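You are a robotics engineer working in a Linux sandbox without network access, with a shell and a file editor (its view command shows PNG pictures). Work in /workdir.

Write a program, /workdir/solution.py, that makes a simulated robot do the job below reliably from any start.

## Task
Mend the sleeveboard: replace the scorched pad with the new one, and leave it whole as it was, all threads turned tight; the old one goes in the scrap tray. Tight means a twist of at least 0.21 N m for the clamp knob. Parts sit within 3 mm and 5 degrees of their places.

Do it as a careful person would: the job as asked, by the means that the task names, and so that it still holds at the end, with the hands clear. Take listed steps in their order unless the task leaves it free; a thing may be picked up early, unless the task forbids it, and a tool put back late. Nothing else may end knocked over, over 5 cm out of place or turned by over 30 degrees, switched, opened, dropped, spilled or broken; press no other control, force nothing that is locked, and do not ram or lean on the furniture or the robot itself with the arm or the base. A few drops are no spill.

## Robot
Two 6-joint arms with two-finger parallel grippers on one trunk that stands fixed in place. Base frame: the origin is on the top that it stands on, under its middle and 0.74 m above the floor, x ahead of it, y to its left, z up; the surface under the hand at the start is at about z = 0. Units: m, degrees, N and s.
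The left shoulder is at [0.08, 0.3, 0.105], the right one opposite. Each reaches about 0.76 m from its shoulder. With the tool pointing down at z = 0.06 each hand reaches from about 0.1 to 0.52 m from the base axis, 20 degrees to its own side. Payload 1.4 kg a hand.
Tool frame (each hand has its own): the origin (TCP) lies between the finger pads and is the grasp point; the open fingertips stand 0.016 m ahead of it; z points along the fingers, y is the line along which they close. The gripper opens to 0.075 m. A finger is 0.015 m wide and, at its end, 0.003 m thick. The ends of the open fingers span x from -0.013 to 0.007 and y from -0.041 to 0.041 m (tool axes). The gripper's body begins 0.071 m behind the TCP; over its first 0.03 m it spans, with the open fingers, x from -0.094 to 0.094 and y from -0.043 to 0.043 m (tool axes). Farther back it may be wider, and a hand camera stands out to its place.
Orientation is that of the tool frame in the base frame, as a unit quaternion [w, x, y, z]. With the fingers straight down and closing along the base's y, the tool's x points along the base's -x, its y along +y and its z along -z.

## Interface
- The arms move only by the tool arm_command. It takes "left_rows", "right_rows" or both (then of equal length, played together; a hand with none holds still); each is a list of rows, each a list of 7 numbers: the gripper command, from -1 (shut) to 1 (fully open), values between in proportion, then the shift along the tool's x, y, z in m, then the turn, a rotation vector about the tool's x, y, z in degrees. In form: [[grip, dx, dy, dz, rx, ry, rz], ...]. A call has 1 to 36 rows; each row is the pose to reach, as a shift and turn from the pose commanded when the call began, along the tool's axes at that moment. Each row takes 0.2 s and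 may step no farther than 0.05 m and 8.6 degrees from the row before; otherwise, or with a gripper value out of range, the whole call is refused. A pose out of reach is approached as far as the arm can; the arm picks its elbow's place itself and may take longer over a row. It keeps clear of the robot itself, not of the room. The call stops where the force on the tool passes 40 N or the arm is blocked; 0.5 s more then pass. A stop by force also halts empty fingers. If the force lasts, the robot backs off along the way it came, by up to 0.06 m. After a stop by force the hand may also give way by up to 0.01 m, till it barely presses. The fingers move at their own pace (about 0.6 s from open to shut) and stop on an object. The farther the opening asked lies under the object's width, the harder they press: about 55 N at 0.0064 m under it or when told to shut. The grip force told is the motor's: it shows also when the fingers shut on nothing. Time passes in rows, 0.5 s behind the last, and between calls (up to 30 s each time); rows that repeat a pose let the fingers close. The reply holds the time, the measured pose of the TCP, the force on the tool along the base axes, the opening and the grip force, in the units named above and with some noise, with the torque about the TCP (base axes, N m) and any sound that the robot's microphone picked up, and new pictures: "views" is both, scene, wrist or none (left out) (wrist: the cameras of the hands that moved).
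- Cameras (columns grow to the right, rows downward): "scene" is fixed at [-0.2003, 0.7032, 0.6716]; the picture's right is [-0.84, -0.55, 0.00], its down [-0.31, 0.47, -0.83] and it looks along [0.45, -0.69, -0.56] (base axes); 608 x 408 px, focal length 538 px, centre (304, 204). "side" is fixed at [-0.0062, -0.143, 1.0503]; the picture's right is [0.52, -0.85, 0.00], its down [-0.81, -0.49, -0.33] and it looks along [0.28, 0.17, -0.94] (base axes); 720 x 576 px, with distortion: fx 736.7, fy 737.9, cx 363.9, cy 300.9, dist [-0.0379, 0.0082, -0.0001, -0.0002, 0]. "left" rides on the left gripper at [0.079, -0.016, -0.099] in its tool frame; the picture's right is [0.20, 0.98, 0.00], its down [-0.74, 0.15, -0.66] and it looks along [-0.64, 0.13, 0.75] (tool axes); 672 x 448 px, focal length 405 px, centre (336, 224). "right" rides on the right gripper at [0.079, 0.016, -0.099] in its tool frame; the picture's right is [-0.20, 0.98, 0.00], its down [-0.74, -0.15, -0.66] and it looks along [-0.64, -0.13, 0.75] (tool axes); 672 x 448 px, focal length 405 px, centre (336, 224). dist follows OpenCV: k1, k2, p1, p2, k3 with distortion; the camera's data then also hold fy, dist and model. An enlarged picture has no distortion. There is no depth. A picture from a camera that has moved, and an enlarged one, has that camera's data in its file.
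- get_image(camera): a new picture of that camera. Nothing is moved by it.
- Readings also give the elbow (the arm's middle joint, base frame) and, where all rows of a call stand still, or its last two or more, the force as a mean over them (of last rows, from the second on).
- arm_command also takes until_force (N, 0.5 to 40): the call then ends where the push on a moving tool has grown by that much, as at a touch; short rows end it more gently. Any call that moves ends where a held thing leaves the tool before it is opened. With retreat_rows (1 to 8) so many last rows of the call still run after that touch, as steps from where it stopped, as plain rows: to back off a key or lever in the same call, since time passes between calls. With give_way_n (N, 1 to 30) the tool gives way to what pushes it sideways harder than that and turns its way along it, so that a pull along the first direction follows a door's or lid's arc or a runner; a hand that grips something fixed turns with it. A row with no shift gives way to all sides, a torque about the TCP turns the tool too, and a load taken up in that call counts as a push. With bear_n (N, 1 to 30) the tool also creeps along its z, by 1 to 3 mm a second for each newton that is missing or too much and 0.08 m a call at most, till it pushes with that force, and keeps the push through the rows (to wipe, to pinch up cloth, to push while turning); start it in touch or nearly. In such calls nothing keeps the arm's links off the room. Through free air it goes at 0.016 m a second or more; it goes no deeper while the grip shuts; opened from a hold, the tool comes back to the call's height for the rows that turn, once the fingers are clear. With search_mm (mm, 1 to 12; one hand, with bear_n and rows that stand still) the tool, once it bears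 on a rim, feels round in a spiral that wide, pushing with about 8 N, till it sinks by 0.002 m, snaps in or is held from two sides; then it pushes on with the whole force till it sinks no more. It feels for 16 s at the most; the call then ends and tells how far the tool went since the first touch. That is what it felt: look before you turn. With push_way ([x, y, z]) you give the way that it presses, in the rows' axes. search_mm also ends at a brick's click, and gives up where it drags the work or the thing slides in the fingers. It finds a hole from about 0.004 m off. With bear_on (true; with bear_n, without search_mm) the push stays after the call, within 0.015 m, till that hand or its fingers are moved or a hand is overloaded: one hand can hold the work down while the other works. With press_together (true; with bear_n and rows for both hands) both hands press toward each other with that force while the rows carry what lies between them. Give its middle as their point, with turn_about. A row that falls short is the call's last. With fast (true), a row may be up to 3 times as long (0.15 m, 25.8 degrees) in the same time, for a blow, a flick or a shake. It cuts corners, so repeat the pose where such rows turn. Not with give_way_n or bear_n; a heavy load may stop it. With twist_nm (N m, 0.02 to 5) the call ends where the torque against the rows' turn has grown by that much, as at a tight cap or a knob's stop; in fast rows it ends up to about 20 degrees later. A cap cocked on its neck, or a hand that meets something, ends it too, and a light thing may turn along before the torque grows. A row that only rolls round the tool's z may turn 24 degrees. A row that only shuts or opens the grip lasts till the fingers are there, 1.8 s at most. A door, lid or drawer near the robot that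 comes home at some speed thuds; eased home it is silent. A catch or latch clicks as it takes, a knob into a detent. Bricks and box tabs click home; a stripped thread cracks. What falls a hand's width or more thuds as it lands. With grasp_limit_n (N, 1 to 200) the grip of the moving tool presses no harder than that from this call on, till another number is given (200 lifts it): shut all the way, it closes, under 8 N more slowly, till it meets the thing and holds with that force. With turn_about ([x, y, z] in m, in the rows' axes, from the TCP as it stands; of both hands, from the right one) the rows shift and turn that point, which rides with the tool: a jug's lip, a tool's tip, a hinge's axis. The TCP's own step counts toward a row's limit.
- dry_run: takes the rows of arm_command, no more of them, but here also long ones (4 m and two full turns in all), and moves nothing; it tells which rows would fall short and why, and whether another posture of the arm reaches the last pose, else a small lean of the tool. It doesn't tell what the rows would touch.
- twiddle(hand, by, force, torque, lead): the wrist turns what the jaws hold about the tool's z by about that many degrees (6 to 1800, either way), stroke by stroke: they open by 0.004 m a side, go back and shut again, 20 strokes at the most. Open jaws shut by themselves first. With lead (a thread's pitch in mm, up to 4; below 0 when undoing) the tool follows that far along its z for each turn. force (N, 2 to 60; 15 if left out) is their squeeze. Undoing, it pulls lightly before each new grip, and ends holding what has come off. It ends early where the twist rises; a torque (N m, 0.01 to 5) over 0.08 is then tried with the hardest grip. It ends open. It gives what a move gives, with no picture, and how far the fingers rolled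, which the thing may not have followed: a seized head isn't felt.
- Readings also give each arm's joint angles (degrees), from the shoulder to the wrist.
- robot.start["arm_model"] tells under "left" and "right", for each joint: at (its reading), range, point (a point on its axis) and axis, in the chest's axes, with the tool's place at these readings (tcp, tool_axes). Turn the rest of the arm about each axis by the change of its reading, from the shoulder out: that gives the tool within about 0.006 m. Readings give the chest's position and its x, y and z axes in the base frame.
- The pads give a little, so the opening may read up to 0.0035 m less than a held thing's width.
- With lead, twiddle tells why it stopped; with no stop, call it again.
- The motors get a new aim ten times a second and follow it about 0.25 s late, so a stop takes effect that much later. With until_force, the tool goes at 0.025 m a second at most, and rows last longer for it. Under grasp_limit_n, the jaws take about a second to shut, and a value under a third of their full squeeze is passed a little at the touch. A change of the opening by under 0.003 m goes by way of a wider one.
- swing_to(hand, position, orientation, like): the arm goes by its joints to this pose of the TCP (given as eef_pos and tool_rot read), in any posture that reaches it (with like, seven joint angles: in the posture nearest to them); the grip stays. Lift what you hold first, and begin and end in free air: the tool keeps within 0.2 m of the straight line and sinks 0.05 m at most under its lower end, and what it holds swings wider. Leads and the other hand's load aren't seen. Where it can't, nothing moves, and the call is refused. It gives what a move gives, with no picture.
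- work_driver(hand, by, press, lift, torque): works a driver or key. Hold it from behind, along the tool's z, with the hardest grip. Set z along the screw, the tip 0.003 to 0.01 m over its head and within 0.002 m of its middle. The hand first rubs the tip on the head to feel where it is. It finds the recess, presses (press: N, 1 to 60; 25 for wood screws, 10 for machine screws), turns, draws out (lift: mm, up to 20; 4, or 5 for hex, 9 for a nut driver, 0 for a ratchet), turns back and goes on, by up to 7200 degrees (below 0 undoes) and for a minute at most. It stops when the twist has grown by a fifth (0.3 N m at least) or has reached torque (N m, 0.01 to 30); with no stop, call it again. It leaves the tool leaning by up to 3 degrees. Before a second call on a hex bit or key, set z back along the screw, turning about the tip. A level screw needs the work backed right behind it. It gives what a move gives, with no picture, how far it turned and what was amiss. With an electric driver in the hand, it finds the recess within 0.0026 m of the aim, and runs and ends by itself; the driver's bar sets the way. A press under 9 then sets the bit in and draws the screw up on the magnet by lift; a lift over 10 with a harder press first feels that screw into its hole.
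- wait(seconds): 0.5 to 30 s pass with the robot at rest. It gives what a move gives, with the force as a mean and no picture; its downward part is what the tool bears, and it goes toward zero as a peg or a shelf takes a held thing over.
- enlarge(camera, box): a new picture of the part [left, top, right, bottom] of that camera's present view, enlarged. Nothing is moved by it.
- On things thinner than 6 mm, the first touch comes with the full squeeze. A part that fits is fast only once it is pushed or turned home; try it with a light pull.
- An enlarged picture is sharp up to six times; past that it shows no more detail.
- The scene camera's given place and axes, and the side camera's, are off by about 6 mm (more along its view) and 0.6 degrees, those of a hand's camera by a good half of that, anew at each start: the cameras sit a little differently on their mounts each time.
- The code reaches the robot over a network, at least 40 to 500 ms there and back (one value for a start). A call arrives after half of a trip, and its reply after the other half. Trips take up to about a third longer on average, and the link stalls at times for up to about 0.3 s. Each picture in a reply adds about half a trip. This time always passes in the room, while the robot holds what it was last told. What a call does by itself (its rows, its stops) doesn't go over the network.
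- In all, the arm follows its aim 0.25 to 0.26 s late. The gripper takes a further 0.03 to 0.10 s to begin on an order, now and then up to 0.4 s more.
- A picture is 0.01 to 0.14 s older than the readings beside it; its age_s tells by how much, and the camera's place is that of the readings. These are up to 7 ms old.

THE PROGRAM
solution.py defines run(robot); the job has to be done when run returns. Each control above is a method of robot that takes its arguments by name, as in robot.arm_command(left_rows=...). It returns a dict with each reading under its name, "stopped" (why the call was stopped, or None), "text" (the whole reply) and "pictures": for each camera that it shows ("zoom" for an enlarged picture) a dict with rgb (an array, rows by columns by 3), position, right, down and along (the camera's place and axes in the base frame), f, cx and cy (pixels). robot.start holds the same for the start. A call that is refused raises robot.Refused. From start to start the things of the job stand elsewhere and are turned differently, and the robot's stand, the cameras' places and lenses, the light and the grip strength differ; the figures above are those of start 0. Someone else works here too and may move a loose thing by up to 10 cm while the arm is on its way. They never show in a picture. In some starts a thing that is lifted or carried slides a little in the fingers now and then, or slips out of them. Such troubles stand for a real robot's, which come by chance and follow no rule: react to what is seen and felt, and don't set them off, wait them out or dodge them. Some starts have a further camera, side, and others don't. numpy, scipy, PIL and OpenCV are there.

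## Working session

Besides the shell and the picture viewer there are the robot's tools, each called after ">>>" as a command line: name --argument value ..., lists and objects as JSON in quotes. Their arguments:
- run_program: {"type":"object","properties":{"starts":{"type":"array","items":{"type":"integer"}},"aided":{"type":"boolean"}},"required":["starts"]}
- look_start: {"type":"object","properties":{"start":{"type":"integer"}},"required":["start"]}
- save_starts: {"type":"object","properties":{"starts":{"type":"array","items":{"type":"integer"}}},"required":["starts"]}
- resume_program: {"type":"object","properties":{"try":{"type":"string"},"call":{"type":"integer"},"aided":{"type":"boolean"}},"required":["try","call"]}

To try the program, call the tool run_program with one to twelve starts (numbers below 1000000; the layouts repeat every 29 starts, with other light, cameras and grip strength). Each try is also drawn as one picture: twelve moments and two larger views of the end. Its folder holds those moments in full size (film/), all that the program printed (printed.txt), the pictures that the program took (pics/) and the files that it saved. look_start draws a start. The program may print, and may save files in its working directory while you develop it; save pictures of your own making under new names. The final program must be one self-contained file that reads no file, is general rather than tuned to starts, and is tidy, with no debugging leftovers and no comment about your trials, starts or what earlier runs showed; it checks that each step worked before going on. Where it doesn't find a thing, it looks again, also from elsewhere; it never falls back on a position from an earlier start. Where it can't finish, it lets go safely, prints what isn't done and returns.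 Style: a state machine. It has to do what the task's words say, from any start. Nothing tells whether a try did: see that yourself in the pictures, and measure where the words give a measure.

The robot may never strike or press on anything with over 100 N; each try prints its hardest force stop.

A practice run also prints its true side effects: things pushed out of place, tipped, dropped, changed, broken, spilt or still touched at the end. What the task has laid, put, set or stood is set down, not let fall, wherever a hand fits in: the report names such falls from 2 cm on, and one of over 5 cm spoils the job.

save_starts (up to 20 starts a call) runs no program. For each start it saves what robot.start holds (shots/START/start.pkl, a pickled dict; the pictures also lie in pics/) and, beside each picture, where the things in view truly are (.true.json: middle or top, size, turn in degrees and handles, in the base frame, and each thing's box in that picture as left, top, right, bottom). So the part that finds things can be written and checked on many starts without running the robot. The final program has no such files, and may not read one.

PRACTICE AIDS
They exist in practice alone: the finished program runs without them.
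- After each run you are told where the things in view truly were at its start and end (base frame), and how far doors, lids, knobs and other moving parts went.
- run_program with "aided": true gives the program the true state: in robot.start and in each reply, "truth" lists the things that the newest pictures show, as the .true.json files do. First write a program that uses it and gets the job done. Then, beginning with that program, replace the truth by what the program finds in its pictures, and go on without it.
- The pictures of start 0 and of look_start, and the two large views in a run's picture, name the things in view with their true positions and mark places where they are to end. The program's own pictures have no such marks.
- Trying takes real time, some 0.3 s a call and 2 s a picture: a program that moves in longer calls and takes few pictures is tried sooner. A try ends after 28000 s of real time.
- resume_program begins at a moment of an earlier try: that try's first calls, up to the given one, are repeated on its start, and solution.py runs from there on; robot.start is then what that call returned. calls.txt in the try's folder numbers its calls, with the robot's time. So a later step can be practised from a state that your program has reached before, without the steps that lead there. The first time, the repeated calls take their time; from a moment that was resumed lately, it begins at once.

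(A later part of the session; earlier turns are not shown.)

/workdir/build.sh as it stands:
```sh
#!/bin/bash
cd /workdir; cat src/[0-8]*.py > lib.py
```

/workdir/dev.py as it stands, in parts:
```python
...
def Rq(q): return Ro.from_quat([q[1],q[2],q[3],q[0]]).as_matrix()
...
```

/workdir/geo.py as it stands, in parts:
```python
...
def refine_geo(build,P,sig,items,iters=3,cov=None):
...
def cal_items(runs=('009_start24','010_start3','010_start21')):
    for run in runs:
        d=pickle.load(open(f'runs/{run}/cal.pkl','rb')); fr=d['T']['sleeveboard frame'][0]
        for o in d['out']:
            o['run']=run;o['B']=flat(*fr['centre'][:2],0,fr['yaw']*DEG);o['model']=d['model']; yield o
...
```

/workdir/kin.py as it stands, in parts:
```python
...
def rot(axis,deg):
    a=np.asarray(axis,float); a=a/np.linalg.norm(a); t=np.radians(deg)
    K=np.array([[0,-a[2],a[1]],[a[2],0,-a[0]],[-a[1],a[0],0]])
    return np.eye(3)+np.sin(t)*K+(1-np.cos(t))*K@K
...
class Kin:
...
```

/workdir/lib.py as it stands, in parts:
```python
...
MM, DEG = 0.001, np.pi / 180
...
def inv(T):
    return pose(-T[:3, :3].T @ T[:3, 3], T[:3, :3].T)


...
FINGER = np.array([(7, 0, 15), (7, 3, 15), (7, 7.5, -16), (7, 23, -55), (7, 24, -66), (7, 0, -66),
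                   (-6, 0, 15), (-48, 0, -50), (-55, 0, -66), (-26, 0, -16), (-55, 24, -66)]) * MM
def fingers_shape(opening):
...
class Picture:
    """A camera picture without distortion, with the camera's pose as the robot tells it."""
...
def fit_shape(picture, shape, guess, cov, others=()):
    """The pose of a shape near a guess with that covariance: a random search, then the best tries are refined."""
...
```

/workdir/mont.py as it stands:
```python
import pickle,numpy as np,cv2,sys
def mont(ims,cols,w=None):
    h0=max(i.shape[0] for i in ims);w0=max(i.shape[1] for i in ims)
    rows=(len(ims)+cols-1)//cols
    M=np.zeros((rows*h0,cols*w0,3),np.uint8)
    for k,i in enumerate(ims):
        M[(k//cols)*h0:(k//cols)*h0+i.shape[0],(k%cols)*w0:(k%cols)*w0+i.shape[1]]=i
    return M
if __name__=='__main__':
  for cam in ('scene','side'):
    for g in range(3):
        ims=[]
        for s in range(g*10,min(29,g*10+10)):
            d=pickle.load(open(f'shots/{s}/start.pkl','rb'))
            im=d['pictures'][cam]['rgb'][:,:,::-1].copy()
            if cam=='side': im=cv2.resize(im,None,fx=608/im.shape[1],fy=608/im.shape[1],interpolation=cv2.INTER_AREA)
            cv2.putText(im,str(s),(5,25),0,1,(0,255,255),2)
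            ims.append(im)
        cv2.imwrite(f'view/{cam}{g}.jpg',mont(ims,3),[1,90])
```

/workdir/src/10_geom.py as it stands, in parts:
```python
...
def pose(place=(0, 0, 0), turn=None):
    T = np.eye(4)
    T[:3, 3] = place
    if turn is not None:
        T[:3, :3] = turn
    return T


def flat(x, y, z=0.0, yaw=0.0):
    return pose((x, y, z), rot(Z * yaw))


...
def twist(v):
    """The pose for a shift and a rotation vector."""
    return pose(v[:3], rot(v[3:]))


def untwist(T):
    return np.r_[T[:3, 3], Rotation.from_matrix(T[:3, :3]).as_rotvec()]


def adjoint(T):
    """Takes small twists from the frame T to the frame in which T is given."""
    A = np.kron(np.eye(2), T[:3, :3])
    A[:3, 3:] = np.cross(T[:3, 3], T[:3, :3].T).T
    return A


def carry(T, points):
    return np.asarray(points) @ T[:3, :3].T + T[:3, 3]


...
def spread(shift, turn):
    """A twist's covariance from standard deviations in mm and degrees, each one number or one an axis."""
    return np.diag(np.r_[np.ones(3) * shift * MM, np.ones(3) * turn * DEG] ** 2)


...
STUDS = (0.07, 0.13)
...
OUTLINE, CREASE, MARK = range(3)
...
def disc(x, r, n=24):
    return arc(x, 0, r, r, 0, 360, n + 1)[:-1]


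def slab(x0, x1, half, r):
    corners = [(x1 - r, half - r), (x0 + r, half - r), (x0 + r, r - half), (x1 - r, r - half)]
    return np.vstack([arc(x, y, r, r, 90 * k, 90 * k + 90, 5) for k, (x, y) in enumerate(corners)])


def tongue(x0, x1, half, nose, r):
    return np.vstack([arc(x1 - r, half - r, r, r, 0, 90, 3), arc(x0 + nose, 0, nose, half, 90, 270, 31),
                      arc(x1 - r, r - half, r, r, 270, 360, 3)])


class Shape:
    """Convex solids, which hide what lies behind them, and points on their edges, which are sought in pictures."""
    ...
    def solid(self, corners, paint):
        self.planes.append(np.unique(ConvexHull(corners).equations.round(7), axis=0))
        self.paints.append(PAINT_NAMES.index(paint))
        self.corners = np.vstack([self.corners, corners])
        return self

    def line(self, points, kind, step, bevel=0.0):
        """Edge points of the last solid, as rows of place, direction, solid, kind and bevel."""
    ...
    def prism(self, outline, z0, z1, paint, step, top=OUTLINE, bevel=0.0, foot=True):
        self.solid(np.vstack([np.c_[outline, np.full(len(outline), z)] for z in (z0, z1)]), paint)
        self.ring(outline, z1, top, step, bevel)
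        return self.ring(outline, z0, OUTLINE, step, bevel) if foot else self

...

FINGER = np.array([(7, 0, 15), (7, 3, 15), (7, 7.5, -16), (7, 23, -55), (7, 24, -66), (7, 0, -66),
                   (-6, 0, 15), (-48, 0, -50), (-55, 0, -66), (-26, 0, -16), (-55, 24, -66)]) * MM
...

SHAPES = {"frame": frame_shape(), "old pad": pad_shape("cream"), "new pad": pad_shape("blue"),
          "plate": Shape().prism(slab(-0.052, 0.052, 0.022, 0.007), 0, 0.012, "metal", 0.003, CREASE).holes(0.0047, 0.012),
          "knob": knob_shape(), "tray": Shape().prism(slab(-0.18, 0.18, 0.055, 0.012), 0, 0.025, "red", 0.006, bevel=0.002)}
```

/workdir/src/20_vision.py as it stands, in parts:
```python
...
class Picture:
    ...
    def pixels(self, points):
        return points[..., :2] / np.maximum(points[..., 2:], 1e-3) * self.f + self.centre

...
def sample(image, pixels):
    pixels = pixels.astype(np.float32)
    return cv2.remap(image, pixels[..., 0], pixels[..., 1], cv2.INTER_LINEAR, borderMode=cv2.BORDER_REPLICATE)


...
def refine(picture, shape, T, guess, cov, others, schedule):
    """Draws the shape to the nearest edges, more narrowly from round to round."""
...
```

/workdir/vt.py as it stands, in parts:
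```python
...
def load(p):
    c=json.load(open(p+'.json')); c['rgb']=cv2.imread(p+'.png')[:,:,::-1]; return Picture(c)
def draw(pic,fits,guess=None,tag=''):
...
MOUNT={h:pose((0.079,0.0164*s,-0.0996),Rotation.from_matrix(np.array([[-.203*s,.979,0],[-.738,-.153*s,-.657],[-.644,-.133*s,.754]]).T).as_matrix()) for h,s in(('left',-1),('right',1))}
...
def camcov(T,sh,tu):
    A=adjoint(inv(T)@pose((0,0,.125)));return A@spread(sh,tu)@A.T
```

```bash
cd /workdir && cat > t7.py <<'E'
from vt import *
from kin import Kin,J
from scipy.optimize import least_squares
import sys
D=pickle.load(open('calfit.pkl','rb'))
np.set_printoptions(suppress=True,linewidth=200,precision=2)
def fk(K,q):
    p,R=K.fk(q);return pose(p,R)
def jac(K,q):
    p,R,P,A=K.fk(q,True);return np.vstack([np.cross(A,p-P).T,A.T])
for run in ('009_start24','010_start3','010_start21'):
  for h in('right','left'):
    L=[d for d in D if d['run']==run and d['h']==h];K=Kin(L[0]['model'][h])
    Q=np.array([np.array(d['r'][h+'_joint angles'])[J] for d in L])
    tau=np.array([jac(K,q).T@np.r_[d['r'][h+'_wrist_force'],d['r'][h+'_wrist_torque']] for q,d in zip(Q,L)])
    Tt=[d['told']@inv(MOUNT[h]) for d in L]
    def res(x,mode,raw=False):
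        out=[];R=[]
        for d,q,t,T0 in zip(L,Q,tau,Tt):
            dq=x[:6].copy()
            if mode>=1: dq=dq+x[15:21]*np.tanh(t/np.array([.3,.3,.3,.1,.1,.05]))
            if mode>=2:
                p,_,P,A=K.fk(q,True); dq[1]+=x[21]*(np.hypot(*(p-P[1])[:2])-.3)*10; dq[2]+=x[22]*(np.hypot(*(P[3]-P[2])[:2])-.25)*10
            T=fk(K,q+dq)@inv(fk(K,q))@T0
            C=T@MOUNT[h]@twist(x[6:12]*[MM,MM,MM,DEG,DEG,DEG]);B=d['B']@flat(x[12]*MM,x[13]*MM,0,x[14]*DEG)
            e=untwist(inv(inv(C)@B)@d['T']); I=np.linalg.inv(np.linalg.inv(d['I'])+adjoint(inv(B)@T)@spread(.2,.1)@adjoint(inv(B)@T).T)
            out.append(np.linalg.cholesky(I).T@e); R.append(adjoint(inv(pose(T[:3,3],rot(Z*q[0]*DEG*K.ax[0][2])))@B)@e)
        if raw: return np.array(R)*[1e3,1e3,1e3,57.3,57.3,57.3]
        return np.r_[np.concatenate(out),x[:6]/3,x[6:9]/3,x[9:12]/.5,x[12:14]/.3,x[14]/.3,x[15:21]/.5,x[21:]/.5]
    for mode in(0,1,2):
        s=least_squares(res,np.zeros(23),args=(mode,),loss='soft_l1');R=res(s.x,mode,True)
        print(run,h,mode,'%.0f'%s.cost,'dq',s.x[:6],'m',s.x[6:12],'bl',s.x[15:],'rms',np.sqrt((R**2).mean(0)))
    print('   fingers',(np.mean([untwist(inv(MOUNT[h])@inv(d['Tf'])) for d in L],0)*[1e3,1e3,1e3,57.3,57.3,57.3]))
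    if run=='010_start21': print(np.c_[tau,R])
E
python t7.py
```

```text
009_start24 right 0 127 dq [ 0.91  0.47  1.25 -1.96  0.29  3.23] m [ -0.31   4.26 -10.54  -0.91  -0.41  -0.12] bl [0. 0. 0. 0. 0. 0. 0. 0.] rms [0.3  0.85 0.59 0.84 0.16 0.19]
009_start24 right 1 102 dq [ 0.99  0.34  1.16 -1.76  0.37  3.37] m [-0.91  3.93 -9.24 -0.92 -0.38 -0.09] bl [ 0.17 -0.02  0.05 -0.04  0.09  0.03  0.    0.  ] rms [0.26 0.77 0.56 0.8  0.17 0.13]
009_start24 right 2 102 dq [ 1.03  0.35  1.06 -1.68  0.42  3.43] m [-0.86  3.57 -9.18 -0.99 -0.37 -0.09] bl [ 0.18 -0.02  0.04 -0.04  0.08  0.02 -0.14  0.36] rms [0.26 0.78 0.58 0.81 0.17 0.13]
   fingers [-1.03  5.36 -5.06  1.15 -0.48  0.86]
009_start24 left 0 96 dq [-0.69  0.8  -0.11  1.18  0.14 -0.35] m [ 1.33  0.54 -7.95  0.3  -0.02 -0.12] bl [0. 0. 0. 0. 0. 0. 0. 0.] rms [0.5  0.85 0.66 0.2  0.18 0.16]
009_start24 left 1 67 dq [-0.76  0.75 -0.13  1.16  0.12 -0.03] m [ 1.32  0.82 -7.43  0.39 -0.03 -0.12] bl [ 0.16 -0.01  0.02 -0.01  0.13  0.06  0.    0.  ] rms [0.37 0.54 0.66 0.19 0.17 0.12]
009_start24 left 2 64 dq [-0.76  0.66  0.17  0.93  0.15  0.01] m [ 1.43  1.42 -7.77  0.46 -0.08 -0.17] bl [ 0.17 -0.04  0.01 -0.01  0.12  0.06  0.21  0.18] rms [0.36 0.55 0.55 0.19 0.2  0.12]
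   fingers [ 0.67  3.77 -8.07  1.52  0.37 -0.55]
010_start3 right 0 141 dq [ 0.65  1.31 -0.74 -0.18  1.65 -3.72] m [-1.78  1.16 -3.7  -0.6   0.39  0.28] bl [0. 0. 0. 0. 0. 0. 0. 0.] rms [0.49 0.93 0.69 0.71 0.27 0.23]
010_start3 right 1 113 dq [ 0.69  1.22 -0.29 -0.61  1.68 -3.61] m [-1.76  2.5  -4.55 -0.57  0.41  0.36] bl [ 0.23 -0.01 -0.01  0.   -0.07 -0.02  0.    0.  ] rms [0.41 0.62 0.62 0.72 0.27 0.19]
010_start3 right 2 111 dq [ 0.67  1.18 -0.33 -0.59  1.67 -3.66] m [-1.7   2.47 -4.58 -0.58  0.39  0.34] bl [ 0.23 -0.01 -0.02  0.01 -0.08 -0.02 -0.27 -0.2 ] rms [0.4  0.62 0.54 0.72 0.26 0.19]
   fingers [-0.44  5.82 -3.15  1.1  -0.27  1.09]
010_start3 left 0 137 dq [ 1.86  1.91 -0.9  -1.04  1.33 -5.7 ] m [-4.13  0.07  7.33 -0.38  0.14  1.23] bl [0. 0. 0. 0. 0. 0. 0. 0.] rms [0.64 1.07 0.74 0.27 0.29 0.17]
010_start3 left 1 113 dq [ 1.74  1.95 -0.55 -1.18  1.09 -5.36] m [-3.35  1.44  6.4  -0.45  0.25  1.66] bl [0.16 0.03 0.   0.   0.05 0.04 0.   0.  ] rms [0.56 0.84 0.68 0.35 0.33 0.12]
010_start3 left 2 102 dq [ 1.94  1.41  0.24 -1.78  1.4  -5.73] m [-2.99  2.23  6.79 -0.13  0.21  0.88] bl [ 0.17  0.06 -0.02  0.02  0.04  0.02  0.47  0.85] rms [0.58 0.79 0.62 0.2  0.26 0.13]
   fingers [-1.8   3.03  7.97  1.2   0.07 -0.25]
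010_start21 right 0 110 dq [ 0.53  0.64  0.82 -1.1   0.44 -2.73] m [-1.05  4.91 -0.5   0.17 -0.04 -0.04] bl [0. 0. 0. 0. 0. 0. 0. 0.] rms [0.41 0.88 0.51 0.15 0.16 0.17]
010_start21 right 1 98 dq [ 0.5   0.57  0.65 -0.92  0.43 -2.66] m [-1.11  4.29  0.31  0.23 -0.06 -0.06] bl [ 0.07 -0.01  0.    0.01  0.11 -0.08  0.    0.  ] rms [0.42 0.8  0.5  0.16 0.16 0.15]
010_start21 right 2 97 dq [ 0.51  0.54  0.62 -0.92  0.43 -2.66] m [-1.11  4.28  0.21  0.2  -0.06 -0.06] bl [ 0.07 -0.01  0.01  0.01  0.11 -0.08 -0.18 -0.16] rms [0.42 0.8  0.49 0.16 0.15 0.15]
   fingers [-0.67  5.08  1.04  1.45 -0.48  0.14]
[[-0.09 -0.08  0.24  0.27  0.02  0.09  0.41  0.89  1.05 -0.17 -0.29  0.08]
 [ 0.38 -0.24 -0.11  0.11 -0.22  0.02 -0.15 -0.59  0.29  0.03 -0.08 -0.19]
 [ 0.02  0.5   1.38  0.87 -0.25  0.1  -0.41 -0.72 -0.04 -0.09 -0.03 -0.21]
 [ 0.23 -0.01 -0.98 -0.81  0.   -0.15  0.58  1.12  1.4  -0.01 -0.22  0.06]
 [ 0.11  0.54  1.11  0.54 -0.17  0.08  0.25 -0.05  0.44  0.32  0.02 -0.  ]
 [ 0.16 -0.13 -1.23 -0.91 -0.03 -0.05  0.27 -0.19 -0.17  0.1   0.01  0.03]
 [ 0.44  0.39  1.31  0.86 -0.13  0.03 -0.26 -0.21 -0.05  0.2   0.02 -0.03]
 [-0.53 -0.31 -1.18 -0.77  0.26 -0.12 -0.14  0.04 -0.11  0.05  0.12 -0.  ]
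 [ 0.26  0.31  1.09  0.76 -0.1   0.07 -0.15 -0.65 -0.19  0.13 -0.06  0.06]
 [-0.13 -0.15 -1.12 -0.92 -0.03  0.02 -0.05 -1.16 -0.07  0.08  0.01 -0.14]
 [ 0.21  0.23  1.2   0.86 -0.   -0.05 -0.76  0.95 -0.23  0.06  0.09  0.14]
 [ 0.11  0.59  1.78  1.08  0.12 -0.02 -0.44  0.63 -0.34 -0.02  0.13  0.13]
 [-0.05 -0.36 -0.7  -0.29 -0.03  0.   -0.14  0.52 -0.16  0.09  0.01  0.14]
 [-0.16  0.11 -0.17 -0.24  0.05  0.04 -0.38  0.05  0.03  0.03 -0.01  0.19]
 [ 0.03  0.52  0.51 -0.02  0.07 -0.08 -0.61 -1.28  0.33  0.04 -0.03 -0.25]
 [ 0.14  0.02  0.18  0.19 -0.11  0.04  0.45  1.38  0.3  -0.26  0.15 -0.02]
 [ 0.14 -0.24 -1.17 -0.88 -0.12  0.07  0.93 -0.32 -0.14  0.17  0.46 -0.16]
 [-0.25 -0.69 -1.18 -0.54  0.06  0.   -0.01 -0.09 -0.81 -0.32  0.15  0.14]
 [-0.01  0.5   0.49  0.    0.07 -0.07  0.12 -1.69 -0.59 -0.25  0.12 -0.36]
 [-0.31  0.14  0.67  0.53  0.26 -0.13  0.52 -0.09 -0.16 -0.15  0.17 -0.07]]
010_start21 left 0 121 dq [ 0.54  1.1  -0.42  1.56  3.75  1.19] m [-3.04 -0.85  4.1   0.17 -0.23  0.01] bl [0. 0. 0. 0. 0. 0. 0. 0.] rms [0.55 0.85 0.56 0.18 0.29 0.22]
010_start21 left 1 75 dq [0.51 1.06 0.44 0.78 3.73 1.2 ] m [-2.95  1.63  1.71  0.13 -0.2   0.02] bl [ 0.24 -0.01  0.02 -0.04 -0.01  0.03  0.    0.  ] rms [0.44 0.47 0.54 0.19 0.29 0.13]
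010_start21 left 2 70 dq [0.52 0.99 0.93 0.38 3.76 1.26] m [-2.9   2.75  0.79  0.22 -0.21  0.01] bl [ 0.24 -0.03  0.02 -0.05 -0.01  0.03  0.34 -0.17] rms [0.41 0.43 0.52 0.16 0.27 0.13]
   fingers [-2.98  3.95  1.42  1.5   0.26 -0.1 ]
[[-0.73  0.19  0.61  0.44  0.21  0.09 -0.51  0.06  0.75 -0.05 -0.63  0.14]
 [ 0.36  0.25 -0.31 -0.51 -0.12 -0.13 -0.86  0.39 -0.02 -0.43 -0.46  0.11]
 [-0.35  0.31  1.03  0.82  0.02  0.1  -0.39 -0.02 -0.16 -0.01 -0.29  0.06]
 [ 0.34 -0.62 -1.27 -0.72 -0.01 -0.11 -0.28 -0.31 -1.29 -0.13 -0.19 -0.05]
 [-0.28  0.57  1.17  0.65  0.09  0.03  0.4   0.19  1.34  0.06 -0.16  0.04]
 [ 0.29  0.38  0.72  0.46 -0.06 -0.02  0.4  -0.21 -0.03 -0.16  0.31 -0.02]
 [ 0.21 -0.04 -0.85 -0.71 -0.07 -0.03 -0.3  -0.31  0.28 -0.07  0.12  0.03]
 [-0.27  0.31 -0.27 -0.52  0.14 -0.06 -0.35  0.21  0.31  0.02  0.11  0.03]
 [ 0.32 -0.1   0.36  0.48 -0.26  0.07  0.06  0.11  0.1   0.17  0.14  0.05]
 [-0.06  0.24  0.86  0.6   0.01 -0.    0.46 -0.41 -0.01 -0.    0.03 -0.07]
 [ 0.12 -0.18 -1.09 -0.85 -0.13  0.05 -0.46  0.34  0.34  0.13  0.12  0.07]
 [ 0.28  0.46  0.82  0.35 -0.15  0.08  0.12  0.02 -0.13 -0.02  0.05 -0.02]
 [-0.17 -0.47 -0.49 -0.01  0.11 -0.05 -0.05  0.1  -0.14 -0.03  0.18 -0.02]
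 [ 0.16  0.11 -0.34 -0.43 -0.08 -0.02 -0.3   0.3   0.29 -0.11  0.05  0.07]
 [-0.14  0.4   0.42  0.03  0.1  -0.02 -0.01 -0.34  0.34 -0.04  0.1  -0.12]
 [-0.    0.3   1.23  0.82 -0.   -0.04 -0.32  1.24 -0.19  0.18  0.37  0.02]
 [-0.19 -0.14 -1.17 -0.95  0.15 -0.12  0.93  0.08  0.53 -0.39 -0.16 -0.01]
 [ 0.16  0.53  1.1   0.69  0.02 -0.07  0.15  0.38 -0.66 -0.08  0.25  0.08]
 [ 0.02 -0.08 -0.89 -0.8  -0.03  0.05 -0.22 -0.6  -0.36  0.1  -0.28 -0.3 ]
 [-0.34 -0.35 -1.4  -1.02  0.11  0.07  0.21  0.83  0.09  0.18 -0.46 -0.39]]
```

```bash
cd /workdir
cat > g1.py <<'E'
from geo import *
import lib
np.set_printoptions(suppress=True,linewidth=200,precision=2)
items=[]
F0=FINGER.copy()/MM
P={'tz':16,'tx':5.2,'ty':2.6,'by':6,'bz':-15.2,'bx':8.4,'cy':19.7,'cz':-55.8,'cx':11.4,'ex':-6.8,'ez':16.5,'fx':-50.3,'gx':-30.6,'iy':0.4,'gy':0,'fy':0}
def build(p,op):
    v=F0.copy()*MM
    v[0]=(p['tx'],0,p['tz']);v[1]=(p['tx'],p['ty'],p['tz']);v[2]=(p['bx'],p['by'],p['bz']);v[3]=(p['cx'],p['cy'],p['cz']);v[6]=(p['ex'],0,p['ez']);v[7]=(p['fx'],p['fy'],-.05);v[9]=(p['gx'],p['gy'],-.016)
    v[:,1]+=p['iy']
    lib.FINGER=v; return fingers_shape(op)
S=build({k:v*MM for k,v in P.items()},.075)
src=[(pickle.load(open(f'shots/{s}/start.pkl','rb'))['pictures'][h],h,.075) for s in range(29) for h in('left','right')]
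print(sorted(set(round(c['f'],1) for c,h,op in src)))
for c,h,op in src:
    pic=Picture(c);G=inv(MOUNT[h]);cov=adjoint(MOUNT[h])@spread(np.array([2,2,5]),.3)@adjoint(MOUNT[h]).T
    f=fit_shape(pic,S,G,cov);items.append(dict(pic=pic,T=f.T,G=G,cov=cov,others=[],key=op,h=h))
P=refine_geo(build,P,{k:5 for k in P},items,8)
for h in('left','right'):
    E=np.array([untwist(inv(MOUNT[h])@inv(i['T'])) for i in items[:58] if i['h']==h])*[1e3,1e3,1e3,57.3,57.3,57.3];print(h,E.mean(0).round(2),E.std(0).round(2))
for s in(24,3,21):
    for k in(1,0):
        i=items[2*s+k];print(s,i['h'],untwist(inv(MOUNT[i['h']])@inv(i['T']))*[1e3,1e3,1e3,57.3,57.3,57.3])
S=build({k:v*MM for k,v in P.items()},.075)
ims=[draw(i['pic'],[fit_shape(i['pic'],S,i['G'],i['cov'])]) for i in(items[3],items[20])]
cv2.imwrite('view/a.jpg',mont(ims,2),[1,90])
d=pickle.load(open('shots/5/start.pkl','rb'))
from dev import Rq
for h in('left','right'):
    print(untwist(inv(MOUNT[h])@inv(pose(d[h+'_eef_pos'],Rq(d[h+'_tool_rot'])))@Picture(d['pictures'][h]).told)*[1e3,1e3,1e3,57.3,57.3,57.3])
E
python g1.py
```

```text
[404.6]
it 0 share 0.908 rms 0.529
it 1 share 0.916 rms 0.366
it 2 share 0.940 rms 0.259
it 3 share 0.939 rms 0.223
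it 4 share 0.938 rms 0.217
it 5 share 0.938 rms 0.215
it 6 share 0.625 rms 0.648
it 7 share 0.667 rms 0.655
{'tz': '-0.39+-0.41', 'tx': '15.01+-0.42', 'ty': '2.48+-0.03', 'by': '6.77+-0.07', 'bz': '-23.42+-0.33', 'bx': '14.89+-0.42', 'cy': '20.28+-1.98', 'cz': '-55.58+-4.59', 'cx': '14.91+-0.44', 'ex': '6.97+-0.48', 'ez': '-0.55+-0.42', 'fx': '-49.37+-4.99', 'gx': '-44.16+-1.35', 'iy': '-5.09+-0.24', 'gy': '3.91+-0.09', 'fy': '3.60+-4.83'}
left [ 1.18  0.42  0.91 -0.02  0.5  -0.06] [2.02 1.61 3.72 0.19 0.11 0.17]
right [-1.7   0.88  0.64 -0.01 -0.44  0.09] [1.93 1.97 2.91 0.14 0.14 0.23]
24 right [-3.54  2.69 -1.86  0.01 -0.34  0.33]
24 left [ 2.56  1.34 -5.07  0.2   0.49 -0.16]
3 right [-2.8   3.19  0.05  0.01 -0.24  0.5 ]
3 left [-0.1   0.9   8.19 -0.32  0.48  0.03]
21 right [-2.89  2.24  3.02  0.04 -0.43 -0.09]
21 left [-0.61  1.06  3.57 -0.05  0.4   0.  ]
[-0.2   0.65 -0.41 -0.05 -0.07  0.02]
[ 0.26  0.19  0.12 -0.04 -0.01  0.07]
```

View /workdir/view/a.jpg

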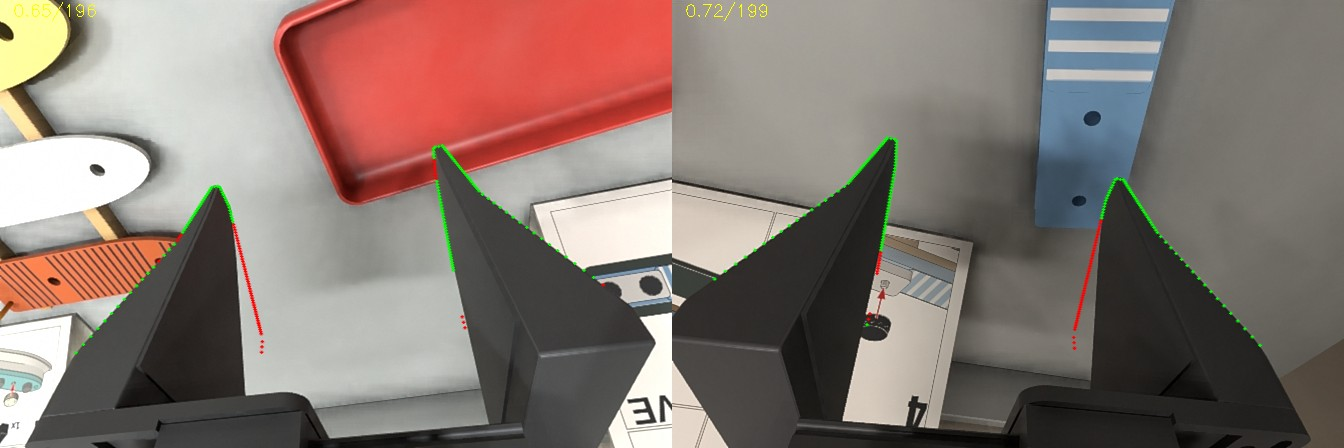

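```bash
cd /workdir && sed -i "s/P=refine_geo(build,P,{k:5 for k in P},items,8)/P=refine_geo(build,P,{**{k:3 for k in P},'iy':.01,'tz':.05},items,6)/; s/'iy':0.4/'iy':0/" g1.py && python g1.py | head -16
```

```text
[404.6]
it 0 share 0.908 rms 0.520
it 1 share 0.912 rms 0.426
it 2 share 0.914 rms 0.346
it 3 share 0.914 rms 0.339
it 4 share 0.914 rms 0.338
it 5 share 0.913 rms 0.337
{'tz': '15.91+-0.05', 'tx': '5.16+-0.33', 'ty': '2.88+-0.03', 'by': '7.41+-0.07', 'bz': '-11.39+-0.18', 'bx': '5.68+-0.34', 'cy': '25.14+-1.18', 'cz': '-53.49+-2.77', 'cx': '5.56+-0.38', 'ex': '-6.97+-0.34', 'ez': '15.53+-0.11', 'fx': '-66.42+-0.61', 'gx': '-33.75+-0.40', 'iy': '0.00+-0.01', 'gy': '0.84+-0.05', 'fy': '3.86+-0.13'}
left [-0.19 -0.59  0.8   0.   -0.04 -0.  ] [2.31 1.88 4.43 0.2  0.11 0.16]
right [-0.48  0.    0.36  0.01  0.12  0.02] [2.01 2.29 3.41 0.12 0.14 0.19]
24 right [-2.96  2.09 -2.53  0.01  0.33  0.25]
24 left [ 1.67  0.53 -6.28  0.24 -0.11 -0.05]
3 right [-1.97  2.77 -0.38  0.03  0.4   0.44]
3 left [-1.94 -0.1   9.41 -0.34  0.02  0.03]
21 right [-1.47  1.64  3.14  0.06 -0.02 -0.08]
21 left [-2.04  0.19  3.86 -0.02 -0.26  0.08]
```

View /workdir/view/a.jpg

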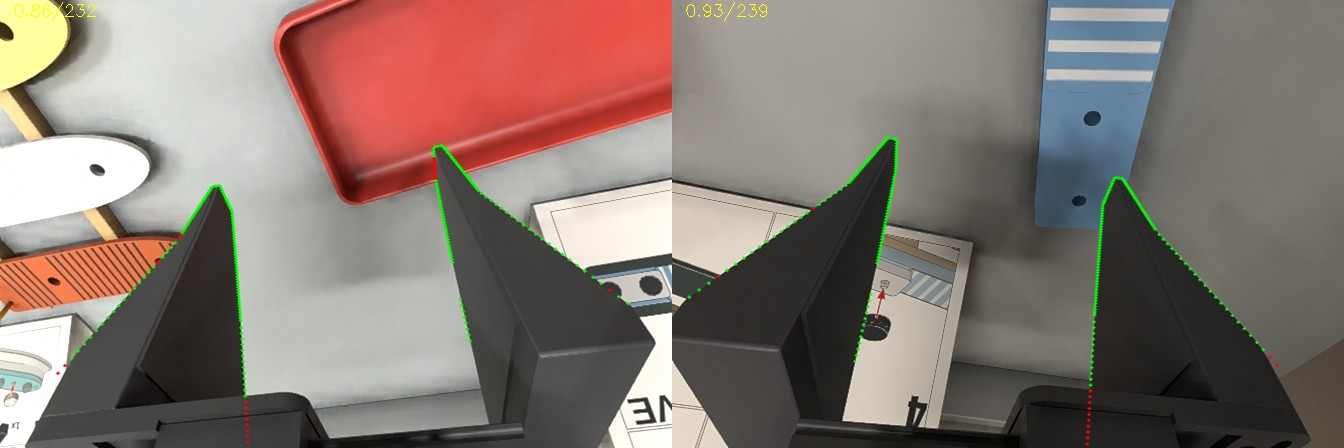

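```bash
cd /workdir && python - <<'E'
s=open('src/10_geom.py').read()
a=s.index('FINGER = ');b=s.index('SHAPES = ')
s=s[:a]+'''FINGER = np.array([(5.2, 0, 15.9), (5.2, 2.9, 15.9), (5.7, 7.4, -11.4), (5.6, 21.6, -45), (5.6, 28, -70), (5.6, 0, -70),
                   (-7, 0, 15.5), (-54.9, 2.8, -38), (-75, 4, -70), (-33.7, 0.8, -16), (-55, 28, -70)]) * MM


def fingers_shape(opening):
    """Both fingers and the gripper's body, in the tool frame."""
    shape = Shape()
    for side in (-1, 1):
        v = (FINGER + Y * opening / 2) * (1, side, 1)
        root = v[0] + Z * (v[2, 2] - v[0, 2])
        shape.solid(np.vstack([v[[0, 1, 2, 6, 9]], root]), "black")
        shape.line(v[[0, 1, 2]], OUTLINE, 0.001).line(v[[0, 6, 9]], OUTLINE, 0.001)
        shape.solid(np.vstack([v[[2, 3, 4, 5, 7, 8, 9, 10]], root]), "black")
        shape.line(v[[2, 3]], OUTLINE, 0.002).line(v[[9, 7]], OUTLINE, 0.002)
    return shape.solid(np.array([(x, y, z) for x in (-0.094, 0.03) for y in (-0.05, 0.05) for z in (-0.1, -0.052)]), "black")


'''+s[b:]
open('src/10_geom.py','w').write(s)
E
./build.sh; cat > g2.py <<'E'
from geo import *
np.set_printoptions(suppress=True,linewidth=200,precision=2)
D=pickle.load(open('calfit.pkl','rb'));items=[];k=0
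for o in cal_items():
    if o['tag'] not in('pose','back'): continue
    d=D[k];k+=1
    if o['tag']=='back': continue
    h=o['h'];pic=Picture(o['pic']);G=inv(pic.told)@o['B']
    items.append(dict(pic=pic,T=d['T'],G=G,cov=camcov(G,7,3),others=[(fingers_shape(.075),d['Tf'])],key=0,h=h,run=o['run']))
P=dict(bl=160,bw=45,br=15,bh=10,bb=2,p0=50,p1=150,pw=20,w0=-145,w1=155,ww=23,wn=125,wz=71,wb=1.5,a0=-150,a1=155,aw=28,an=130,ar=4,ab=0,l=52,lw=22,lr=7,lb=0,k1=15.6,k1z=11,k2=14.8,k2z=15,k3=9,k3z=17.8,kb=0)
def build(p,key):
    s=Shape().prism(slab(-p['bl'],p['bl'],p['bw'],p['br']),0,p['bh'],'green',.0061,bevel=p['bb'])
    s.prism(slab(p['p0'],p['p1'],p['pw'],.003),p['bh'],p['wz'],'wood',.0061)
    s.prism(tongue(p['w0'],p['w1'],p['ww'],p['wn'],.004),p['wz'],.085,'wood',.0041,bevel=p['wb'])
    s.prism(tongue(p['a0'],p['a1'],p['aw'],p['an'],p['ar']),.085,.101,'cream',.0041,CREASE,bevel=p['ab'])
    s.prism(slab(.1-p['l'],.1+p['l'],p['lw'],p['lr']),.101,.113,'metal',.0031,CREASE,bevel=p['lb'])
    for x in STUDS:
        s.prism(disc(x,p['k1']),.113,.113+p['k1z'],'black',.0021,bevel=p['kb']).prism(disc(x,p['k2']),.113+p['k1z'],.113+p['k2z'],'black',.0021,foot=False).prism(disc(x,p['k3']),.113+p['k2z'],.113+p['k3z'],'black',.0021,foot=False)
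    return s
P=refine_geo(build,P,{**{k:2 for k in P},'bl':.1,'bw':.3,'an':10,'wn':10,'p0':5,'p1':5,'pw':5,'wz':4},items,6)
S=build({k:v*MM for k,v in P.items()},0)
ims=[draw(i['pic'],[refine(i['pic'],S,i['T'],i['G'],i['cov'],i['others'],[(1.5,1)])]) for i in items[2::12]]
cv2.imwrite('view/a.jpg',mont(ims,3),[1,92])
E
time python g2.py
```

```text
it 0 share 0.838 rms 0.750
it 1 share 0.864 rms 0.655
it 2 share 0.869 rms 0.553
it 3 share 0.870 rms 0.543
it 4 share 0.870 rms 0.543
it 5 share 0.872 rms 0.538
{'bl': '160.15+-0.08', 'bw': '45.26+-0.06', 'br': '14.83+-0.20', 'bh': '9.84+-0.26', 'bb': '0.23+-0.42', 'p0': '51.11+-0.17', 'p1': '149.64+-0.16', 'pw': '19.11+-0.08', 'w0': '-144.98+-1.99', 'w1': '154.16+-0.35', 'ww': '21.83+-0.49', 'wn': '125.07+-9.44', 'wz': '69.72+-1.66', 'wb': '1.28+-1.90', 'a0': '-153.93+-0.29', 'a1': '155.27+-0.05', 'aw': '28.23+-0.03', 'an': '146.62+-0.76', 'ar': '4.16+-0.14', 'ab': '0.83+-0.09', 'l': '51.85+-0.03', 'lw': '21.82+-0.02', 'lr': '5.82+-0.09', 'lb': '0.22+-0.07', 'k1': '15.94+-0.04', 'k1z': '0.11+-0.23', 'k2': '15.38+-0.02', 'k2z': '14.54+-0.04', 'k3': '9.00+-2.00', 'k3z': '17.80+-2.00', 'kb': '1.50+-0.12'}
real	0m37.453s
user	1m6.265s
sys	0m0.747s
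```

View /workdir/view/a.jpg

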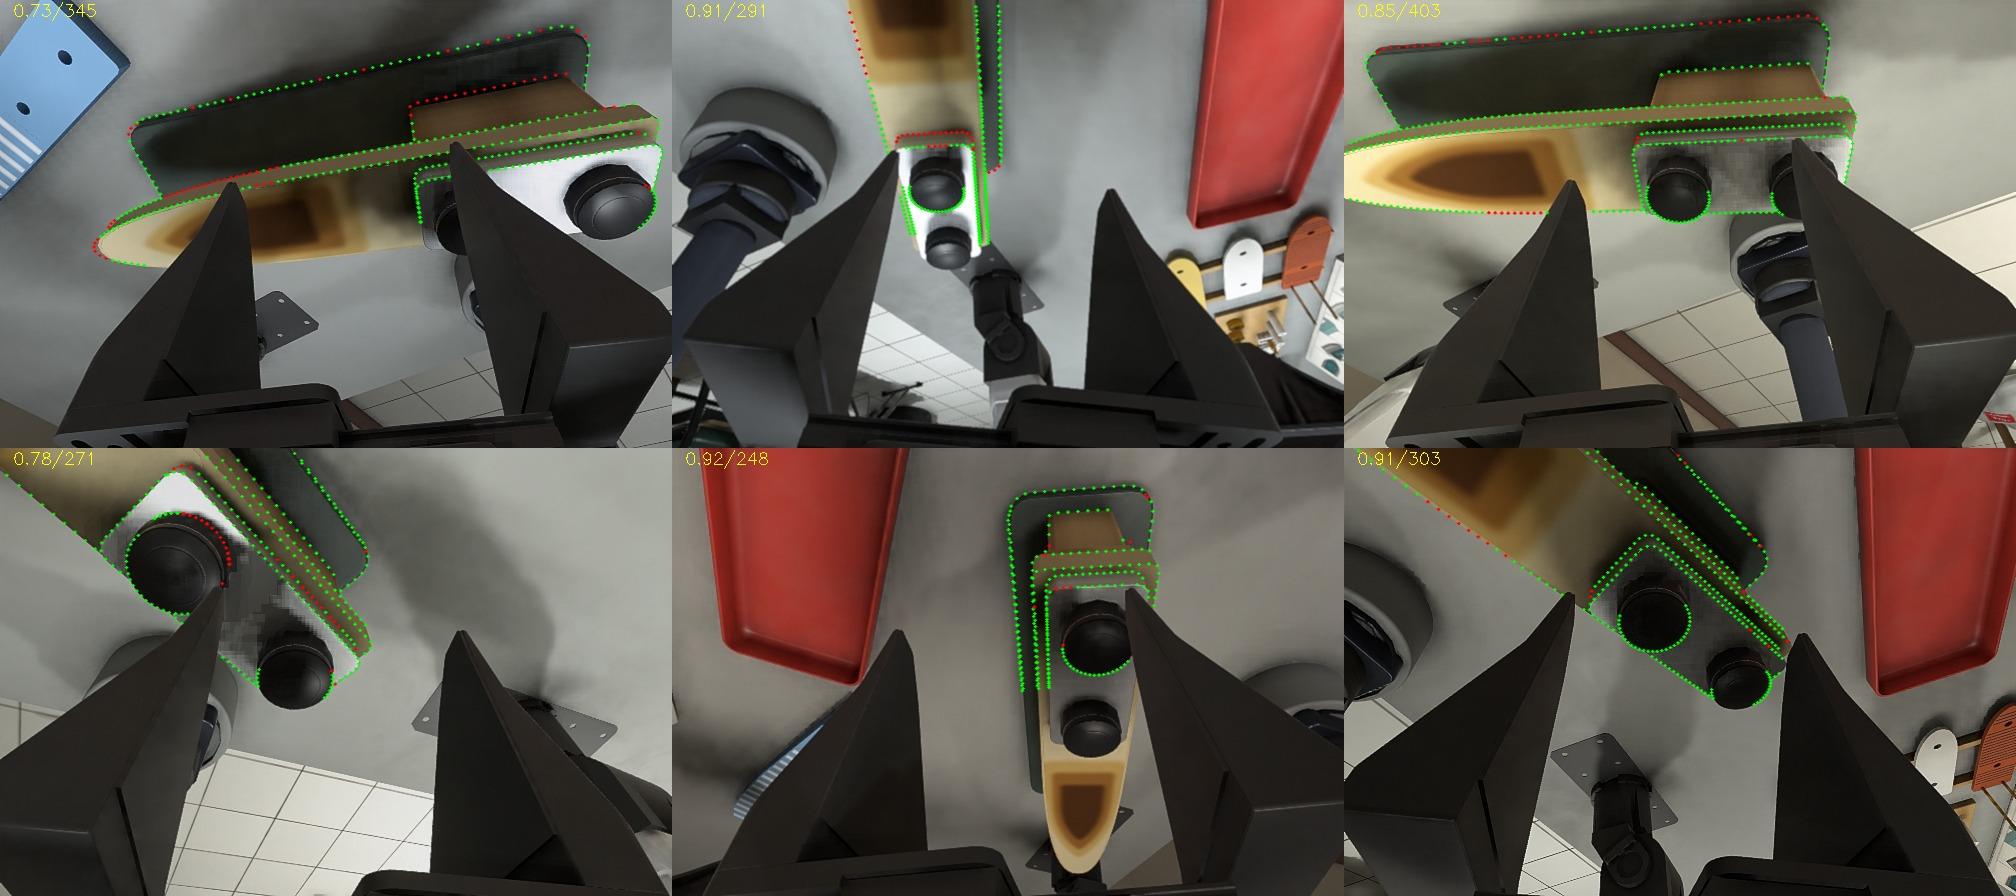

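```bash
cd /workdir && python - <<'E'
s=open('src/10_geom.py').read()
s=s.replace("for x in (-0.094, 0.03) for y in (-0.05, 0.05) for z in (-0.1, -0.052)","for x in (-0.094, 0.02) for y in (-0.05, 0.05) for z in (-0.1, -0.071)")
open('src/10_geom.py','w').write(s)
E
./build.sh; ls runs/008_start2/pics | grep png | grep -v '^0[0-9][0-9]\|^1' | tr '\n' ' '; cat > t8.py <<'E'
from vt import *
N=flat(.316,.298,0,17*DEG)@flat(.0975,0)
import glob
ims=[]
for f in sorted(glob.glob('runs/008_start2/pics/3[5-7]*_left.png')):
    pic=load(f[:-4]);G=inv(pic.told)@N
    ft=fit_shape(pic,SHAPES['new pad'],G,camcov(G,6,3),[(fingers_shape(.075),inv(MOUNT['left']))]);print(f,ft.share,ft.n)
    u,v=np.meshgrid(np.arange(-270,70,.25),np.arange(-35,35,.25));P=np.dstack([u*MM,v*MM,u*0+.016])
    im=sample(pic.rgb,pic.pixels(carry(ft.T,P)))[:,:,::-1].astype(np.uint8).copy()
    o=tongue(-0.25, 0.055, 0.028, 0.13, 0.004)
    for p in o: cv2.circle(im,(int((p[0]/MM+270)*4),int((p[1]/MM+35)*4)),2,(0,0,255),-1)
    ims.append(im)
cv2.imwrite('view/a.jpg',mont(ims[:4],1),[1,92])
E
python t8.py
```

```text
287_zoom.png 290_right.png 296_right.png 300_right.png 306_right.png 307_zoom.png 312_right.png 313_zoom.png 319_right.png 320_zoom.png 325_right.png 326_zoom.png 332_right.png 333_zoom.png 338_right.png 339_zoom.png 344_scene.png 345_zoom.png 346_side.png 347_zoom.png 348_side.png 349_zoom.png 354_left.png 359_left.png 364_left.png 369_left.png 374_left.png 378_left.png 385_left.png 386_zoom.png 392_left.png 393_zoom.png 398_left.png 399_zoom.png runs/008_start2/pics/354_left.png 0.9957255543791783 181
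runs/008_start2/pics/359_left.png 1.0 124
runs/008_start2/pics/364_left.png 0.9997351430690999 130
runs/008_start2/pics/369_left.png 0.957731709965879 246
runs/008_start2/pics/374_left.png 1.0 28
runs/008_start2/pics/378_left.png 0.9376518003511776 164
```

View /workdir/view/a.jpg

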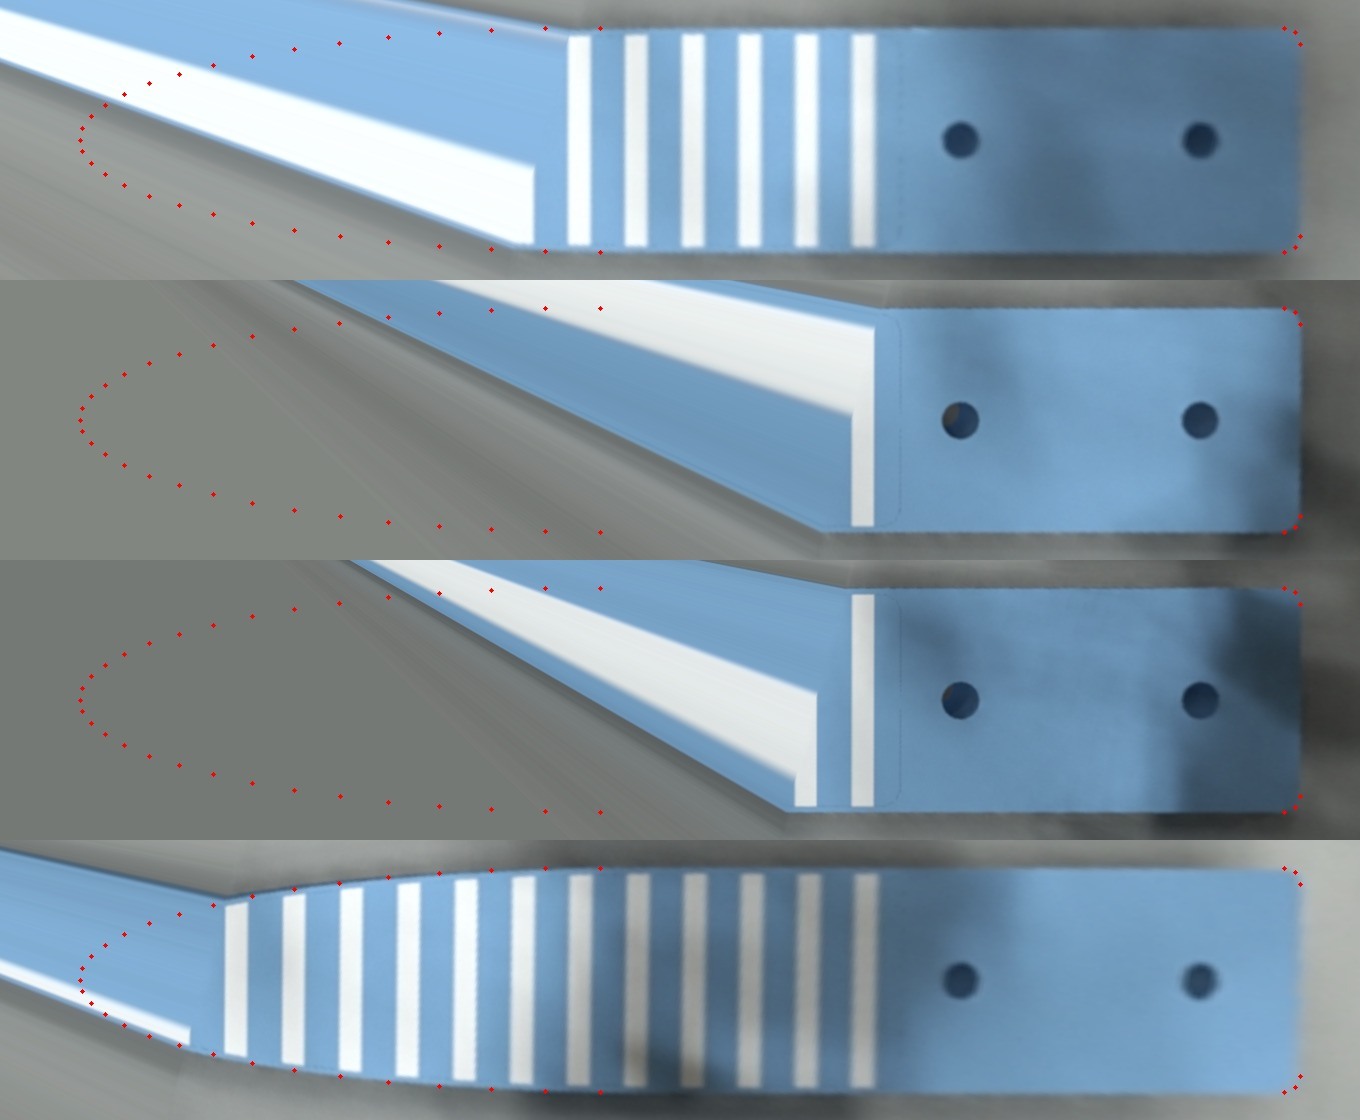

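```bash
cd /workdir && python - <<'E'
s=open('g2.py').read()
s=s.replace("def build(p,key):","""P.update(e=1000,e2=1000,k1z=11);[P.pop(k) for k in('k2','k2z','k3','k3z')];P.update(k2=15,k2z=14.5)
def tg(x0,x1,half,nose,r,e,e2):
    t=np.linspace(0,180,41)*DEG;c=np.cos(t)
    return np.vstack([arc(x1 - r, half - r, r, r, 0, 90, 3), np.c_[x0+nose*(1-np.abs(np.sin(t))**e2),half*np.sign(c)*np.abs(c)**e],arc(x1 - r, r - half, r, r, 270, 360, 3)])
def build(p,key):""")
s=s.replace("tongue(p['a0'],p['a1'],p['aw'],p['an'],p['ar'])","tg(p['a0'],p['a1'],p['aw'],p['an'],p['ar'],p['e'],p['e2'])")
s=s.replace(".prism(disc(x,p['k3']),.113+p['k2z'],.113+p['k3z'],'black',.0021,foot=False)",".prism(disc(x,.009),.113+p['k2z'],.1308,'black',.0021,foot=False)")
s=s.replace("'wz':4}","'wz':4,'e':300,'e2':300,'k1z':.1,'a0':1,'kb':.5}")
s=s.replace("items[2::12]","items[0::12]")
open('g2.py','w').write(s)
E
python g2.py
```

```text
it 0 share 0.849 rms 0.749
it 1 share 0.872 rms 0.652
it 2 share 0.880 rms 0.544
it 3 share 0.880 rms 0.537
it 4 share 0.880 rms 0.535
it 5 share 0.879 rms 0.537
{'bl': '160.12+-0.08', 'bw': '45.17+-0.07', 'br': '14.67+-0.21', 'bh': '10.59+-0.26', 'bb': '1.29+-0.43', 'p0': '50.96+-0.17', 'p1': '149.67+-0.19', 'pw': '19.25+-0.08', 'w0': '-144.95+-1.98', 'w1': '153.90+-0.62', 'ww': '22.84+-0.75', 'wn': '125.84+-8.84', 'wz': '71.69+-1.46', 'wb': '1.64+-1.91', 'a0': '-150.00+-0.32', 'a1': '155.24+-0.05', 'aw': '28.18+-0.03', 'an': '169.93+-3.55', 'ar': '4.33+-0.10', 'ab': '0.61+-0.09', 'l': '51.85+-0.03', 'lw': '21.81+-0.02', 'lr': '5.86+-0.10', 'lb': '0.20+-0.07', 'k1': '16.02+-0.02', 'k1z': '10.70+-0.10', 'kb': '1.57+-0.08', 'e': '893.77+-18.33', 'e2': '812.21+-30.89', 'k2': '15.27+-0.02', 'k2z': '14.67+-0.04'}
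```

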